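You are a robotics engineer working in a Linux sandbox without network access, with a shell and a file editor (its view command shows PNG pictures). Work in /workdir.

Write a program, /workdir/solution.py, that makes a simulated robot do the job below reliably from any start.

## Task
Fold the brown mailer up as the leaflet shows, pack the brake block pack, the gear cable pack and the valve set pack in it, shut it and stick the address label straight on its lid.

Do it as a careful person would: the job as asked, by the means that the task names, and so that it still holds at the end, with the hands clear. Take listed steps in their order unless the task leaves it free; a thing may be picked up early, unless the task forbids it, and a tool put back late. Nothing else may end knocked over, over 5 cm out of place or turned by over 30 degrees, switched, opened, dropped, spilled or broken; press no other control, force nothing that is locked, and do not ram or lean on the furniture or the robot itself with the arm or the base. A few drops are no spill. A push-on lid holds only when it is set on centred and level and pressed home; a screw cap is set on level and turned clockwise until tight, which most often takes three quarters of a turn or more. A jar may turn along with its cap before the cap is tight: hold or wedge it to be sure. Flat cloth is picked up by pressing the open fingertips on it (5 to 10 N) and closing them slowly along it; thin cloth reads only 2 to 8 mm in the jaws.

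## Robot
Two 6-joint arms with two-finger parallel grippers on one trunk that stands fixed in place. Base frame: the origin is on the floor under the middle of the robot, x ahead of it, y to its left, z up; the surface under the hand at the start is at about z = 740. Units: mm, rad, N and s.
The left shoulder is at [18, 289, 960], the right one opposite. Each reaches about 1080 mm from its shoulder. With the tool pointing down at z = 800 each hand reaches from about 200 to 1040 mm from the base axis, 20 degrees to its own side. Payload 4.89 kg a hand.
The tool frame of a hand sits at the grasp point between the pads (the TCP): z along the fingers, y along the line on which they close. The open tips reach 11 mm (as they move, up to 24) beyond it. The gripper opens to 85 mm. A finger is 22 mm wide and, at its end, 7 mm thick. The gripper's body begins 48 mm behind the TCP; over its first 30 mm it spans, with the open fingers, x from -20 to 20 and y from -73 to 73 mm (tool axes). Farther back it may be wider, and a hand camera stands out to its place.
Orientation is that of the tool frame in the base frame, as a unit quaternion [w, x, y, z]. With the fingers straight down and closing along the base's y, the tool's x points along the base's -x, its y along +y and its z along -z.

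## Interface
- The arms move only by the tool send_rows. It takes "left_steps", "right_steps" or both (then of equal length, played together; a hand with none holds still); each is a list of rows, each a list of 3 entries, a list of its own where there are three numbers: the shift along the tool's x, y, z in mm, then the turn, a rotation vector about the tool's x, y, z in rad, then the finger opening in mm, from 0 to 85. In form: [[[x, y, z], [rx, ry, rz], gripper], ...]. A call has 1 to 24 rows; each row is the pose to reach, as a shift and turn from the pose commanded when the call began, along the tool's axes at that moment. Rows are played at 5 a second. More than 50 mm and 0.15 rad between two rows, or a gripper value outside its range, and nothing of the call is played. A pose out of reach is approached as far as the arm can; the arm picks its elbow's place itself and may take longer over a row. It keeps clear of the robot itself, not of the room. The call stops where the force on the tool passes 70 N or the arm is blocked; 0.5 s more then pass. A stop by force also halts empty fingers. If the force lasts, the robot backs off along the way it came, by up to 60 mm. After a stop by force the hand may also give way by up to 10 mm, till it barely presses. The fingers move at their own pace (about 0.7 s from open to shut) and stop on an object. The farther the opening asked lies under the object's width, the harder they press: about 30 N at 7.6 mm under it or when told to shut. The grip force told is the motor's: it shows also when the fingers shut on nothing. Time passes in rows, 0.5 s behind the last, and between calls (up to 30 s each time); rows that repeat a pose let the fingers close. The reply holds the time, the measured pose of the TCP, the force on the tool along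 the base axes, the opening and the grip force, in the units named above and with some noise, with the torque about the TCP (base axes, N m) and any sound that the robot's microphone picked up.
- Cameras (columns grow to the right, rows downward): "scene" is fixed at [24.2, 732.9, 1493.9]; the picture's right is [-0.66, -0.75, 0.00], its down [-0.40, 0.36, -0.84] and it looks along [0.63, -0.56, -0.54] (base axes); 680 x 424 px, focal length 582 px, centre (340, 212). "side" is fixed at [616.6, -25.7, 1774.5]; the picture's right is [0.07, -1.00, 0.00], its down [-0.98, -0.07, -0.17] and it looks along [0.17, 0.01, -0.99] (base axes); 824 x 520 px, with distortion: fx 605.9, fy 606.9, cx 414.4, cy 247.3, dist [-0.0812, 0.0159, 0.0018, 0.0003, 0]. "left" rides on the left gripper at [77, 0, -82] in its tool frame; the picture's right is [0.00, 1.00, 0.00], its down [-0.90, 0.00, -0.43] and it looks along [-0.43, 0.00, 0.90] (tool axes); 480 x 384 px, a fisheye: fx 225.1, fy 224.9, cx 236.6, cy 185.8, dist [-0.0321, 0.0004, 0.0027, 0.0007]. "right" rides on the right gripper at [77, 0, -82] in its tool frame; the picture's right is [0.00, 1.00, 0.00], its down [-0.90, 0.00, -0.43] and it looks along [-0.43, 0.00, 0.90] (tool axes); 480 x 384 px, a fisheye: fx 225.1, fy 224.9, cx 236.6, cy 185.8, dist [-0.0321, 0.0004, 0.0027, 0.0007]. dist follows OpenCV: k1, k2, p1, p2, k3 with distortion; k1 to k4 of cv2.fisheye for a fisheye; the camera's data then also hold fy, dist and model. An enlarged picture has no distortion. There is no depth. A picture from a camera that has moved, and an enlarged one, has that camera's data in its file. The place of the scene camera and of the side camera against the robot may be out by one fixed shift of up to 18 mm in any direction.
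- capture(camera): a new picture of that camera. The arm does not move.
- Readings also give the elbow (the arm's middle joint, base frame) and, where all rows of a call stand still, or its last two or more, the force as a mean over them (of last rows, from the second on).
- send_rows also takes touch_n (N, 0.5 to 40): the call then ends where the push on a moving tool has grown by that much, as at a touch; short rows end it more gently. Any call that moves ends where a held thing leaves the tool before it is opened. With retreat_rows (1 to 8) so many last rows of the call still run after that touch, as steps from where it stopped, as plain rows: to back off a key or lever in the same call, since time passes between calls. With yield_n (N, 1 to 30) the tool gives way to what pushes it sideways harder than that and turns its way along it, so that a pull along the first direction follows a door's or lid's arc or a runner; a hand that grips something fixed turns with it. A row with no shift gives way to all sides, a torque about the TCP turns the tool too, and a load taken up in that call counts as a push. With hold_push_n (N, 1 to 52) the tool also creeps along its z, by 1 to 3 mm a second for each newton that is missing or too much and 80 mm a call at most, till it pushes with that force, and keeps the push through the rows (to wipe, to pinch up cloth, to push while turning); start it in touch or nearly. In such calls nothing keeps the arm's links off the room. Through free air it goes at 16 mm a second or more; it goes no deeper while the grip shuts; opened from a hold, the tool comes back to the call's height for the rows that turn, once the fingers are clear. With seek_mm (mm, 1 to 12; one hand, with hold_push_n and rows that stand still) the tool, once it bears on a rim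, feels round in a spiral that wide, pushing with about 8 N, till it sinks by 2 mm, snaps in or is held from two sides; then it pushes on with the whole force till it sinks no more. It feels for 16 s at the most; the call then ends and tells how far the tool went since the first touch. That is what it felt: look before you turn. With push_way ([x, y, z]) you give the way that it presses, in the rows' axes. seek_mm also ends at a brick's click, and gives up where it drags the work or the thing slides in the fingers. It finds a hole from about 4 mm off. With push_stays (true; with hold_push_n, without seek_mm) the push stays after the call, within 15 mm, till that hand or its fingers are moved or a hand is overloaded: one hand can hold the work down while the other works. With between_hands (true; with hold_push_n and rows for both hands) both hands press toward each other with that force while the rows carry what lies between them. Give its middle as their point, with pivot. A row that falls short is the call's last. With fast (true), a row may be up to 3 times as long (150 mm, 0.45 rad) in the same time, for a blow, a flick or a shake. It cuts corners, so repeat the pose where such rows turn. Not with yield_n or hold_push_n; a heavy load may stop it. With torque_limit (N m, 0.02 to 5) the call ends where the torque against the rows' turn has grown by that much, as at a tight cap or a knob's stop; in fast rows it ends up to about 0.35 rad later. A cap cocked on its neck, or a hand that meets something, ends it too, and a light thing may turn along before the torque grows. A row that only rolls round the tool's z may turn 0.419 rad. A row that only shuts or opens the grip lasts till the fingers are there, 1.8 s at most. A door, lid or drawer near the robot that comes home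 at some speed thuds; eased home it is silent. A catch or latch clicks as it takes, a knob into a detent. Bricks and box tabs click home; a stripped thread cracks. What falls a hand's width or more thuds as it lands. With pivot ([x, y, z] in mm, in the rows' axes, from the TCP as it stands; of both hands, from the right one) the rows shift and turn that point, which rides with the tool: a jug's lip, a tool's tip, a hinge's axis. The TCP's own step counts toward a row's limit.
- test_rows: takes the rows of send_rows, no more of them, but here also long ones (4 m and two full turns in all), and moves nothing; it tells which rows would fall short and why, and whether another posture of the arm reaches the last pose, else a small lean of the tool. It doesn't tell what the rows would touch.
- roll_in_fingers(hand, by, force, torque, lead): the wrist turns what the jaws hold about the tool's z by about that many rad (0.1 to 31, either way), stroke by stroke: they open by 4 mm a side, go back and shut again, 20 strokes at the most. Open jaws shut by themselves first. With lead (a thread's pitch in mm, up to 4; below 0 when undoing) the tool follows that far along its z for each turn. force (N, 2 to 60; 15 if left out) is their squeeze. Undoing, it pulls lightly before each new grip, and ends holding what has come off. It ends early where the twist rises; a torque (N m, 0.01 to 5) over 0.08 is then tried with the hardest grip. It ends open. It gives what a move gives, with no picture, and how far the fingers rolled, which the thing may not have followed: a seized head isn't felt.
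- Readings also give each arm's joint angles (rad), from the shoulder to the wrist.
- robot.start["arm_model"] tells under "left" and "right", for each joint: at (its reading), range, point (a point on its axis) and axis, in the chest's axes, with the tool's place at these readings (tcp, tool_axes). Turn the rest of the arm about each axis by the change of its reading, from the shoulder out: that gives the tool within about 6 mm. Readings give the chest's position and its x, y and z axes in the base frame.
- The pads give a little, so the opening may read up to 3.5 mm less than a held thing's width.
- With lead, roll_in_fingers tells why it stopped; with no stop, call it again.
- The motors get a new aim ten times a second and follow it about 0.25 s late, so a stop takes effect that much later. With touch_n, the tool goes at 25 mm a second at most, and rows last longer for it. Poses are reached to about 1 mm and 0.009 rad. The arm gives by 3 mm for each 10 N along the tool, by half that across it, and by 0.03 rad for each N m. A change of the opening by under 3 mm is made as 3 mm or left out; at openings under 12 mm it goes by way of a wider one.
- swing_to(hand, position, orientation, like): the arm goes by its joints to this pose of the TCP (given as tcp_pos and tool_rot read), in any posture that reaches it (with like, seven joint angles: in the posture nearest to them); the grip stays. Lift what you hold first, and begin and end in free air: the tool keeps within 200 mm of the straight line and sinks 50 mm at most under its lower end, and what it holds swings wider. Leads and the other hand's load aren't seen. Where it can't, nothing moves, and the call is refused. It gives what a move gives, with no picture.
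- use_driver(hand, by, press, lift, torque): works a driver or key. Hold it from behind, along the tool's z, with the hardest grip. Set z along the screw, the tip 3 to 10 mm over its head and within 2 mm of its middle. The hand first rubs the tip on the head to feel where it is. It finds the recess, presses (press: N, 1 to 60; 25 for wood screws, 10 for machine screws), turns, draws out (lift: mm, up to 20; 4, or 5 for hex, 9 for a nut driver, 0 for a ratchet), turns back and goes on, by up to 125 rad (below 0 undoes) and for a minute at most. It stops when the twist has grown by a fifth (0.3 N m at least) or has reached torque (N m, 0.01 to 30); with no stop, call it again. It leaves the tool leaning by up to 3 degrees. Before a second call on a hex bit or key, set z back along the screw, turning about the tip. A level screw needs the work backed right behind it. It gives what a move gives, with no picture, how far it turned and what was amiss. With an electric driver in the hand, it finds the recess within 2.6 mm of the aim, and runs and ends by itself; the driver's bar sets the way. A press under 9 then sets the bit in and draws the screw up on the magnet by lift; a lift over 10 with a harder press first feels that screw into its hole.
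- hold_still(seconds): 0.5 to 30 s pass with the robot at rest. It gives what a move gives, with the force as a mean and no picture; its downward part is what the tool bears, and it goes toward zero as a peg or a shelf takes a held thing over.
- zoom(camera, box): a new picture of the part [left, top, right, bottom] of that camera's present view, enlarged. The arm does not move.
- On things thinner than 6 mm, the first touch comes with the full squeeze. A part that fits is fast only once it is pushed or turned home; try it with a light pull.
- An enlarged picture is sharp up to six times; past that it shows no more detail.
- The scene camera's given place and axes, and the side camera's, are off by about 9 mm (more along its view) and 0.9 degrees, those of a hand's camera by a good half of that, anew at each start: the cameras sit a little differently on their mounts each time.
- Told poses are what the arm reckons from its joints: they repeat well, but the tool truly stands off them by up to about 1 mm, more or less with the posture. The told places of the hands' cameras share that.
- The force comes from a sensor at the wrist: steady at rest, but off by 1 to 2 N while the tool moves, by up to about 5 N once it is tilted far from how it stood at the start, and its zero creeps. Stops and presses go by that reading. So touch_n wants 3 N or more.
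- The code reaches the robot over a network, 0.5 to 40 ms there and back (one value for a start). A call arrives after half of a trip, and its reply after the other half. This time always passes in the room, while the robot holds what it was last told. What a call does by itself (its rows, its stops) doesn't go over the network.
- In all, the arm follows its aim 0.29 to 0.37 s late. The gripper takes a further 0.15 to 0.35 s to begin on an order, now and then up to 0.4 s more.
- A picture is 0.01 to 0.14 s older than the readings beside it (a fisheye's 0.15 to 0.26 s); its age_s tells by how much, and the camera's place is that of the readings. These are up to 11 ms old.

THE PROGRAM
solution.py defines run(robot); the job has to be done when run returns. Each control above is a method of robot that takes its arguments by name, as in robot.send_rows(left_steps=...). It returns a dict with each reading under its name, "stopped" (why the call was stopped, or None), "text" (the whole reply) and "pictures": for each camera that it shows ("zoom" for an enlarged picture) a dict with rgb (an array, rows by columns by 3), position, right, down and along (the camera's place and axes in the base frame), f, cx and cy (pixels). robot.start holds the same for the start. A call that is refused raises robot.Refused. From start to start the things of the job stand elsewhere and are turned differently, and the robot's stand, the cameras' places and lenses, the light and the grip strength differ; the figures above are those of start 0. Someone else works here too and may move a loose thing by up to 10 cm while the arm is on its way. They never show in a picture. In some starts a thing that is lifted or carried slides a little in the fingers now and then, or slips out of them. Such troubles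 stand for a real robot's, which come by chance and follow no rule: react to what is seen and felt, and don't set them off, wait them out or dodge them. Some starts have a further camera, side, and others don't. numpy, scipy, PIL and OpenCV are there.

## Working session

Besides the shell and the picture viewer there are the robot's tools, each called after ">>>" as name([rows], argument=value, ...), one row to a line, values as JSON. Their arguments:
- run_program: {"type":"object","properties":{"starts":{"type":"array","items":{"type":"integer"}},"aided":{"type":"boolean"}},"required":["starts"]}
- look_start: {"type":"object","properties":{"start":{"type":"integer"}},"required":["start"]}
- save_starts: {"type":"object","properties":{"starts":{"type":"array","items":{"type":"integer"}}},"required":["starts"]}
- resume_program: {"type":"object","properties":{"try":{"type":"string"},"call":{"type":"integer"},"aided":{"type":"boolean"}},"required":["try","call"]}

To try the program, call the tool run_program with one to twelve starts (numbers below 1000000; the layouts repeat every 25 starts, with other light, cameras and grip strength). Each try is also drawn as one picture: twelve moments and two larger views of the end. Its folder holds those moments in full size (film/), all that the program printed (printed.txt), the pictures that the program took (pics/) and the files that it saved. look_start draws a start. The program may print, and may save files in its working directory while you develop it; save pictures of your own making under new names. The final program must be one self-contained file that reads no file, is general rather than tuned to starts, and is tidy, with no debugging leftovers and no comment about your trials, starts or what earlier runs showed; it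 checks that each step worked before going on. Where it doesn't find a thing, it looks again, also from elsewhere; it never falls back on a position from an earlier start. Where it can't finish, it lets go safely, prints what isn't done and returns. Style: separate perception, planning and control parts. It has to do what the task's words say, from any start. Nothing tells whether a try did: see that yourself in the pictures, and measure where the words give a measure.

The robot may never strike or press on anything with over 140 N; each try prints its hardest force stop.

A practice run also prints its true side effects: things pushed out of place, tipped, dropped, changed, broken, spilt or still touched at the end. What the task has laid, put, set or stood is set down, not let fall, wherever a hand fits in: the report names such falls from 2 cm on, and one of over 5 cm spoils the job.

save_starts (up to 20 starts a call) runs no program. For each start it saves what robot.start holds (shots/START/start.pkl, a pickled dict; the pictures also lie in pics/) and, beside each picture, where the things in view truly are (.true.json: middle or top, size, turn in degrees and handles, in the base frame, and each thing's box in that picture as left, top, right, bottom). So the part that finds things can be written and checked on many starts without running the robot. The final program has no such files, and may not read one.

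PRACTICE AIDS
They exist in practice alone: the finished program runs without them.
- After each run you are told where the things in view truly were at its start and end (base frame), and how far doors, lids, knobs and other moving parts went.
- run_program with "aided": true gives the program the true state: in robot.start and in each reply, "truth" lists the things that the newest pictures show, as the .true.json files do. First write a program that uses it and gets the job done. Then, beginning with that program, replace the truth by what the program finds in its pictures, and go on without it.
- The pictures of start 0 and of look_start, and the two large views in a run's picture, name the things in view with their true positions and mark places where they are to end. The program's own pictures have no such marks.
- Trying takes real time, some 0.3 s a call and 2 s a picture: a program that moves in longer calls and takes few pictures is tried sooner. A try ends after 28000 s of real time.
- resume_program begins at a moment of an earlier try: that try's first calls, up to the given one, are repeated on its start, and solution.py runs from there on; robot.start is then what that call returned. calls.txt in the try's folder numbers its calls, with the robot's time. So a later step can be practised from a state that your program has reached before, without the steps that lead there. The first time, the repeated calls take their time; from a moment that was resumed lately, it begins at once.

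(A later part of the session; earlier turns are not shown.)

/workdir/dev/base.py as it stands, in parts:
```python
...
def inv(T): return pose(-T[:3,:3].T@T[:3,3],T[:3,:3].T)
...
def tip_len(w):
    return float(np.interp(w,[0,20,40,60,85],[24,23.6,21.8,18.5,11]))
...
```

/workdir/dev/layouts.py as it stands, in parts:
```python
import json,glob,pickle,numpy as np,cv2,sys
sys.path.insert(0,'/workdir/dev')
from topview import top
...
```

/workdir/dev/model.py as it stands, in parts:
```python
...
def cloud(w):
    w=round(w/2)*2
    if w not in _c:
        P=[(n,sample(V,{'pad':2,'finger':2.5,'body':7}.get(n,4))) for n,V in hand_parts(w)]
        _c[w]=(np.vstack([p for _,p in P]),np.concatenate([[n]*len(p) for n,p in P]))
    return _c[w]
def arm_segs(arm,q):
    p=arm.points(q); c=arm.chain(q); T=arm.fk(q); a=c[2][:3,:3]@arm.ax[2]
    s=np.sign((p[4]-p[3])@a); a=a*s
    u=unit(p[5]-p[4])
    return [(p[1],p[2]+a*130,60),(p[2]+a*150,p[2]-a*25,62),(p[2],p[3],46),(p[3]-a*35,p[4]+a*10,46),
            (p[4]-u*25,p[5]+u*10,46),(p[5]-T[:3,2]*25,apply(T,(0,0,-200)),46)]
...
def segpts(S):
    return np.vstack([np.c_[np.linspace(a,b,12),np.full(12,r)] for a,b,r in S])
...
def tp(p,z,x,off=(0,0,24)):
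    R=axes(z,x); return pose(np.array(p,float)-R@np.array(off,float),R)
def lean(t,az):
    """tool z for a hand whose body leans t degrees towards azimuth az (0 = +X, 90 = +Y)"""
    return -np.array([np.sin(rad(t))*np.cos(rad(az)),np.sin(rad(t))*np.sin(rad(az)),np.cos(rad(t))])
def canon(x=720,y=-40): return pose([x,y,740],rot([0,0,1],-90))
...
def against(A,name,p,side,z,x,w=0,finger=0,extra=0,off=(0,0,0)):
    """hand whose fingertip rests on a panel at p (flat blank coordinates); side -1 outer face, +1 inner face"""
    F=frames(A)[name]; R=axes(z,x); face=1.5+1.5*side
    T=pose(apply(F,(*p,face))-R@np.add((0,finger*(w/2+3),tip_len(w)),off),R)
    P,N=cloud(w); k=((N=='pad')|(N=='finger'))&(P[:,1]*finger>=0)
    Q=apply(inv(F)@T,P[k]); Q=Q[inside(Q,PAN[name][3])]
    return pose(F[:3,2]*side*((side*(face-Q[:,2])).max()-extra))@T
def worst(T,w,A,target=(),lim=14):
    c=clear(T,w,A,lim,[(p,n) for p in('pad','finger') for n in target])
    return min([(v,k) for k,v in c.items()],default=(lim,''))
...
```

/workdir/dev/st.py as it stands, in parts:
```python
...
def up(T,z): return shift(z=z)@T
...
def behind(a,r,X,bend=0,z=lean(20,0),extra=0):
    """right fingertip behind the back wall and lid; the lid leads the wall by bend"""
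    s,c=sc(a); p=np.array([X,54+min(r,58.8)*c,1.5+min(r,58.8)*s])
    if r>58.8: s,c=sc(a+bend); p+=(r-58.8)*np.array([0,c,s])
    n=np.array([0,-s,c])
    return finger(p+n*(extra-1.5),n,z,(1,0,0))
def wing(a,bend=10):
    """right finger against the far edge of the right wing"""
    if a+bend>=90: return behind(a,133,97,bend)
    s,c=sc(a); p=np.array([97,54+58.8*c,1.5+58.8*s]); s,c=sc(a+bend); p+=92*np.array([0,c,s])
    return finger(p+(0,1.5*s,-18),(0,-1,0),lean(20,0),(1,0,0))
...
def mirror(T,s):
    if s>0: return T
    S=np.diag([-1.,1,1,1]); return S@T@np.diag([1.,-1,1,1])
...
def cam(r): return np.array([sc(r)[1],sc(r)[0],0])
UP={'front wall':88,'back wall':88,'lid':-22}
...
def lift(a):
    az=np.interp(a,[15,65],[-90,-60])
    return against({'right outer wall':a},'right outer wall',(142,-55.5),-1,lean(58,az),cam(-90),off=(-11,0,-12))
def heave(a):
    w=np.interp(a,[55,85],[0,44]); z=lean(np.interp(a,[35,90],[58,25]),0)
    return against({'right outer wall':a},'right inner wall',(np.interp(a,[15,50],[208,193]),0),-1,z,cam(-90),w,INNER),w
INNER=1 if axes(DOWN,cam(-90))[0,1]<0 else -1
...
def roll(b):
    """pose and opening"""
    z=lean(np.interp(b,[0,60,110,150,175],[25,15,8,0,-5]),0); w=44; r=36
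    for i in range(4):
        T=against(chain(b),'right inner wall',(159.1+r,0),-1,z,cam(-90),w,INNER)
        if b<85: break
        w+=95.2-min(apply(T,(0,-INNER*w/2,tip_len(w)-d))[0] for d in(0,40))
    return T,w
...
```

```bash
mkdir -p /workdir/src; cd /workdir; cat > src/1_geometry.py <<'E'
"""Fold a flat mailer up, put three packs in it, shut it and stick a label on its lid.

The file has five parts: geometry, perception, planning, control and the job.
Lengths are in mm and angles in degrees, except for the arms' joint angles (rad).
A pose is a 4 x 4 matrix. The mailer's frame has its origin on the table under the middle
of its base, x towards its right side, y towards its lid and z up. "Folds" is a dict of
crease angles, each named after the panel that it turns; a missing one lies flat.
"""
import re
from collections import namedtuple
from itertools import combinations, permutations, product

import cv2
import numpy as np
from scipy.spatial.transform import Rotation


class Trouble(Exception):
    """A step did not go as it should."""


# ======================================================================================
# Geometry: poses, the things of the job and the robot's body
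# ======================================================================================

TABLE = 740.0
HANDS = ('left', 'right')
OTHER = {'left': 'right', 'right': 'left'}
DOWN = np.array([0.0, 0.0, -1.0])


def unit(vector):
    return np.asarray(vector, float) / np.linalg.norm(vector)


def sin_cos(angle):
    return np.sin(np.radians(angle)), np.cos(np.radians(angle))


def span(first, last, step):
    """Even steps from first to last, none longer than step."""
    return np.linspace(first, last, int(abs(last - first) / step) + 2)


def pose(point, rotation=np.eye(3)):
    matrix = np.eye(4)
    matrix[:3, :3], matrix[:3, 3] = rotation, point
    return matrix


def shift(x=0.0, y=0.0, z=0.0):
    return pose((x, y, z))


def turn(axis, angle, about=(0, 0, 0)):
    rotation = cv2.Rodrigues(unit(axis) * np.radians(angle))[0]
    return pose(about - rotation @ about, rotation)


def planar(x, y, yaw, z=0.0):
    sin, cos = sin_cos(yaw)
    return pose((x, y, z), [[cos, -sin, 0], [sin, cos, 0], [0, 0, 1]])


def yaw_of(frame):
    return float(np.degrees(np.arctan2(frame[1, 0], frame[0, 0])))


def inverse(frame):
    return pose(-frame[:3, :3].T @ frame[:3, 3], frame[:3, :3].T)


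def apply(frame, points):
    return np.asarray(points, float) @ frame[:3, :3].T + frame[:3, 3]


def raised(frame, height):
    return shift(z=height) @ frame


def twist(a, b):
    """The rotation vector (rad, in a's axes) that turns pose a like pose b."""
    return Rotation.from_matrix(a[:3, :3].T @ b[:3, :3]).as_rotvec()


def apart(a, b):
    """The distance and the angle between two poses."""
    return np.linalg.norm(a[:3, 3] - b[:3, 3]), np.degrees(np.linalg.norm(twist(a, b)))


def blend(a, b, part):
    return pose(a[:3, 3] + part * (b[:3, 3] - a[:3, 3]), a[:3, :3] @ cv2.Rodrigues(part * twist(a, b))[0])


def axes(z, x):
    """The rotation with this z axis whose x axis is nearest to x."""
    z = unit(z)
    x = unit(x - z * (z @ x))
    return np.column_stack([x, np.cross(z, x), z])


def rectangle(left, right, near, far):
    return [(left, near), (right, near), (right, far), (left, far)]


class Slab:
    """A flat solid: a convex, counter-clockwise outline from z = 0 to its thickness."""

    def __init__(self, corners, thickness):
        self.corners = np.array(corners, float)
        self.thickness = thickness
        self.sides = np.roll(self.corners, -1, axis=0) - self.corners
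        rim = np.vstack([np.linspace(corner, corner + side, int(np.linalg.norm(side) / 5) + 1, endpoint=False)
                         for corner, side in zip(self.corners, self.sides)])
        self.rims = np.stack([np.column_stack([rim, np.full(len(rim), z)]) for z in (0, thickness)])

    def distance(self, points):
        """How far points lie outside the outline, seen along z; below zero inside it."""
        offsets = np.asarray(points, float)[..., None, :2] - self.corners
        parts = np.clip((offsets * self.sides).sum(-1) / (self.sides ** 2).sum(-1), 0, 1)
        distance = np.linalg.norm(offsets - parts[..., None] * self.sides, axis=-1).min(-1)
        inside = (self.sides[:, 0] * offsets[..., 1] >= self.sides[:, 1] * offsets[..., 0]).all(-1)
        return np.where(inside, -distance, distance)


def block(length, width, height):
    return Slab(rectangle(-length / 2, length / 2, -width / 2, width / 2), height)


CARD = 3.0
Panel = namedtuple('Panel', 'parent hinge axis slab')


def lay_out_panels():
    """The panels of the flat mailer, each after its parent. The base may rock on its back crease."""
    def panel(parent, hinge, axis, corners):
        return Panel(parent, (*hinge, CARD / 2), axis, Slab(corners, CARD))

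    panels = {
        'base': panel(None, (0, 54), (-1, 0, 0), rectangle(-93.4, 93.4, -54, 54)),
        'front wall': panel('base', (0, -54), (-1, 0, 0), rectangle(-91, 91, -113, -54)),
        'back wall': panel('base', (0, 54), (1, 0, 0), rectangle(-91, 91, 54, 112.8)),
        'lid': panel('back wall', (0, 112.8), (1, 0, 0), rectangle(-83, 83, 112.8, 217.5)),
        'tuck': panel('lid', (0, 217.5), (1, 0, 0), [(-77.8, 217.5), (77.8, 217.5), (77.8, 250), (72, 264),
                                                     (58, 270.3), (-58, 270.3), (-72, 264), (-77.8, 250)]),
    }
    ear = [(90, 57.5), (140, 57.5), (140, 95.5), (116, 109), (90, 111.5)]
    right_half = (
        ('back ear', 'back wall', 90, ear),
        ('front ear', 'front wall', 90, [(x, -y) for x, y in reversed(ear)]),
        ('outer wall', 'base', 93.4, rectangle(93.4, 152.3, -55.5, 55.5)),
        ('wall top', 'outer wall', 152.3, rectangle(152.3, 159.1, -51.5, 51.5)),
        ('inner wall', 'wall top', 159.1, [(159.1, -51.5), (216.8, -48.3), (216.8, 48.3), (159.1, 51.5)]),
        ('wing', 'lid', 82.2, [(82.2, 115), (97, 118.5), (109, 127), (120, 140), (132.3, 161), (132.3, 194),
                               (82.2, 211)]),
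    )
    for (side, sign), (name, parent, crease, corners) in product((('right', 1), ('left', -1)), right_half):
        parent = parent if parent in panels else f'{side} {parent}'
        corners = [(sign * x, y) for x, y in corners][::sign]
        panels[f'{side} {name}'] = panel(parent, (sign * crease, 0), (0, -sign, 0), corners)
    return panels


PANELS = lay_out_panels()


def panel_frames(folds):
    """For each panel, the pose that takes it from the flat mailer to the folded one."""
    frames = {None: np.eye(4)}
    for name, panel in PANELS.items():
        frames[name] = frames[panel.parent] @ turn(panel.axis, folds.get(name, 0), panel.hinge)
    return frames


def mailer_solids(mailer, folds):
    frames = panel_frames(folds)
    return [(mailer @ frames[name], panel.slab) for name, panel in PANELS.items()]


def solid_points(solids):
    return np.vstack([apply(frame, slab.rims.reshape(-1, 3)) for frame, slab in solids])


class Pack(namedtuple('Pack', 'name length width height hue')):
    """A pack's frame lies on the table under its middle, with x along its length."""

    @property
    def slab(self):
        return block(self.length, self.width, self.height)


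PACKS = (Pack('brake block pack', 78, 42, 18, hue=350),
         Pack('gear cable pack', 75, 52, 16, hue=222),
         Pack('valve set pack', 60, 36, 17, hue=47))

# The label's frame lies in its middle, with y towards the top of its print. On its stand,
# the lower end of the label is free.
LABEL = block(50, 76, 0.1)
LABEL_HEIGHT = 60.0
STAND_FOOT = (shift(y=32, z=-LABEL_HEIGHT), block(80, 100, 20))


def tip_length(opening):
    """How far the fingertips stand out beyond the tool's origin."""
    return float(np.interp(opening, [0, 20, 40, 60, 85], [24, 23.6, 21.8, 18.5, 11]))


def finger_points(opening, finger):
    """Points along the edges of one finger (+1 or -1 along the tool's y), in the tool's frame."""
    pad = [(x, y, z) for x in (-11, 11) for y in (0, 7) for z in (0, -37.5)]
    link = [(x, y, z) for x in (-7.5, 7.5) for y, z in ((6, -6.5), (11, -6.5), (13, -12), (13, -42))]
    points = np.vstack([np.linspace(a, b, 24) for part in (pad, link) for a, b in combinations(part, 2)])
    return (points + (0, opening / 2, tip_length(opening))) * (1, finger, 1)


def hand_balls(opening):
    """Balls (x, y, z, radius) that cover a hand, in the tool's frame."""
    half, tip = opening / 2, tip_length(opening)
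    finger = [(half + 5, tip - depth, 13) for depth in (6, 18, 30)]
    finger += [(half + 9, tip - 46, 20), (half + 24, tip - 48, 18), (half / 2 + 38, tip / 2 - 50, 18),
               (half / 4 + 55, -65 - half / 2, 19), (half / 2 + 10, -52, 24), (26, -82, 29)]
    balls = [(0, sign * y, z, radius) for y, z, radius in finger for sign in (1, -1)]
    balls += [(0, 0, z, 44) for z in (-120, -150, -180)] + [(-40, 0, -105, 30), (84, 0, -102, 28)]
    return np.array(balls, float)


class Arm:
    """The kinematics of one arm, from the model that the robot tells."""

    MOVING = [0, 1, 3, 4, 5, 6]

    def __init__(self, start, hand):
        model = start['arm_model'][hand]
        chest = pose(start['chest position'], np.array(start['chest axes']).T)
        self.zero = np.array(model['at'])[self.MOVING]
        self.limits = np.array(model['range'])[self.MOVING]
        self.points = apply(chest, np.array(model['point'])[self.MOVING])
        self.axes = np.array([unit(chest[:3, :3] @ model['axis'][joint]) for joint in self.MOVING])
        tool_axes = np.array(model['tool_axes'])
        self.tool = chest @ pose(model['tcp'], axes(tool_axes[2], tool_axes[0]))

    def chain(self, joints):
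        """The joints' points and axes, and the tool's pose."""
        frame, points, directions = np.eye(4), [], []
        for point, axis, angle in zip(self.points, self.axes, np.degrees(joints - self.zero)):
            frame = frame @ turn(axis, angle, point)
            points.append(apply(frame, point))
            directions.append(frame[:3, :3] @ axis)
        return np.array(points), np.array(directions), frame @ self.tool

    def solve(self, target, joints):
        """The joint angles near the given ones that put the tool at the target, or None."""
        for _ in range(40):
            points, directions, tool = self.chain(joints)
            error = np.concatenate([(target[:3, 3] - tool[:3, 3]) / 300, tool[:3, :3] @ twist(tool, target)])
            if np.abs(error).max() < 1e-3:
                within = (joints > self.limits[:, 0] + 0.03) & (joints < self.limits[:, 1] - 0.03)
                return joints if within.all() else None
            jacobian = np.vstack([np.cross(directions, tool[:3, 3] - points).T / 300, directions.T])
            step = jacobian.T @ np.linalg.solve(jacobian @ jacobian.T + 1e-4 * np.eye(6), error)
            joints = joints + step * min(1, 0.3 / np.abs(step).max())
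        return None

    def balls(self, joints):
        """Balls (x, y, z, radius) that cover the arm down to the hand."""
        points, directions, tool = self.chain(joints)
        _, shoulder, elbow, wrist_1, wrist_2, wrist_3 = points
        across = directions[2] * np.sign((wrist_2 - wrist_1) @ directions[2])
        onward = unit(wrist_3 - wrist_2)
        links = ((shoulder, elbow + 130 * across, 60), (elbow + 150 * across, elbow - 25 * across, 62),
                 (elbow, wrist_1, 46), (wrist_1 - 35 * across, wrist_2 + 10 * across, 46),
                 (wrist_2 - 25 * onward, wrist_3 + 10 * onward, 46),
                 (wrist_3 - 25 * tool[:3, 2], apply(tool, (0, 0, -200)), 46))
        return np.vstack([np.linspace((*a, radius), (*b, radius), 10) for a, b, radius in links])
E
cat > dev/t4.py <<'E'
import sys; sys.path.insert(0,'/workdir/dev')
from st import *
import model
def low(T,w,k=0,M=model.canon(625,-40)):
    P=apply(T,model.cloud(w)[0]); q,ok=model.solve(model.ARMS[k],M@mirror(T,-1 if k==0 else 1))
    S=model.segpts(model.arm_segs(model.ARMS[k],q)); c=apply(inv(M),S[:,:3]); c[:,0]*=(-1 if k==0 else 1)
    c=np.vstack([c+np.outer(S[:,3],d) for d in((0,0,-1),(.7,0,-.7),(1,0,0))]); return np.vstack([P,c])
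def ext(P,z): Q=P[P[:,2]<z]; return 'none' if not len(Q) else f'X{Q[:,0].min():.0f}..{Q[:,0].max():.0f} Y{Q[:,1].min():.0f}..{Q[:,1].max():.0f}'
for t0,a0 in((58,15),(45,20),(40,20)):
    def hv(a):
        w=np.interp(a,[55,85],[0,44]); z=lean(np.interp(a,[35,90],[t0,25]),0)
        return against({'right outer wall':a},'right inner wall',(np.interp(a,[15,50],[208,193]),0),-1,z,cam(-90),w,INNER),w
    P=np.vstack([low(*hv(a)) for a in span(a0,90,8)]+[low(shift(x=30)@hv(a0)[0],0)])
    print(t0,a0,'26:',ext(P,26),'70:',ext(P,70))
    for a in(a0,30,45,60): T,w=hv(a); print('   ',a,np.round(apply(T,(0,0,24))),model.worst(T,w,{**UP,'right outer wall':a},('right inner wall',)))
P=np.vstack([low(ear(a,f),0) for a in span(-35,149,12) for f in(1,-1)]+[low(shift(x=35,y=8*f)@ear(-35,f),0) for f in(1,-1)]); print('ear',ext(P,26),ext(P,70))
P=np.vstack([low(lift(a),0) for a in span(-8,66,12)]); print('lift',ext(P,26),ext(P,70))
P=np.vstack([low(wing(a,0),0,1) for a in span(20,66,12)]); print('wing',ext(P,26),ext(P,70))
for t in(25,20):
    T=model.tp((-172,9,3),lean(t,180),(-1,0,0),(11,0,tip_len(56))); print(t,ext(low(mirror(T,-1),56),70),[model.worst(T,56,{'back wall':a,'lid':8,'left back ear':-10},('left inner wall',),25) for a in(90,110,130,150)])
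E
python3 dev/t4.py
```

```text
58 15 26: X205..352 Y-14..14 70: X166..408 Y-101..54
    15 [209.   0.  15.] (5.8, 'knuckle/table')
    30 [195.   0.  43.] (14, '')
    45 [174.   0.  64.] (14, '')
    60 [156.   0.  79.] (14, '')
45 20 26: X203..259 Y-11..11 70: X167..347 Y-20..20
    20 [207.   0.  21.] (14, '')
    30 [197.   0.  40.] (14, '')
    45 [177.   0.  62.] (14, '')
    60 [158.   0.  78.] (14, '')
40 20 26: X203..260 Y-11..11 70: X167..345 Y-20..20
    20 [208.   0.  20.] (14, '')
    30 [198.   0.  39.] (14, '')
    45 [178.   0.  61.] (14, '')
    60 [158.   0.  78.] (14, '')
ear X56..166 Y-112..113 X50..250 Y-123..181
lift X77..368 Y-352..-45 X77..431 Y-352..-45
wing none X87..125 Y184..235
25 X152..294 Y-57..75 [(5.5, 'pad/left wall top'), (5.5, 'pad/left wall top'), (5.5, 'pad/left wall top'), (5.5, 'pad/left wall top')]
20 X151..206 Y-56..74 [(4.4, 'pad/left wall top'), (4.4, 'pad/left wall top'), (4.4, 'pad/left wall top'), (4.4, 'pad/left wall top')]
```

```bash
cd /workdir; python3 - <<'E'
import cv2,numpy as np,pickle
ims=[]
for i in range(25):
    st=pickle.load(open(f'shots/{i}/start.pkl','rb')); im=st['pictures']['scene']['rgb'][...,::-1]
    im=cv2.resize(im,(300,187),interpolation=cv2.INTER_AREA); cv2.putText(im,str(i),(3,14),0,0.5,(0,255,255),1); ims.append(im)
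cv2.imwrite('pics/t.png',np.vstack([np.hstack(ims[i:i+5]) for i in range(0,25,5)]))
E
```

```text
(no output)
```

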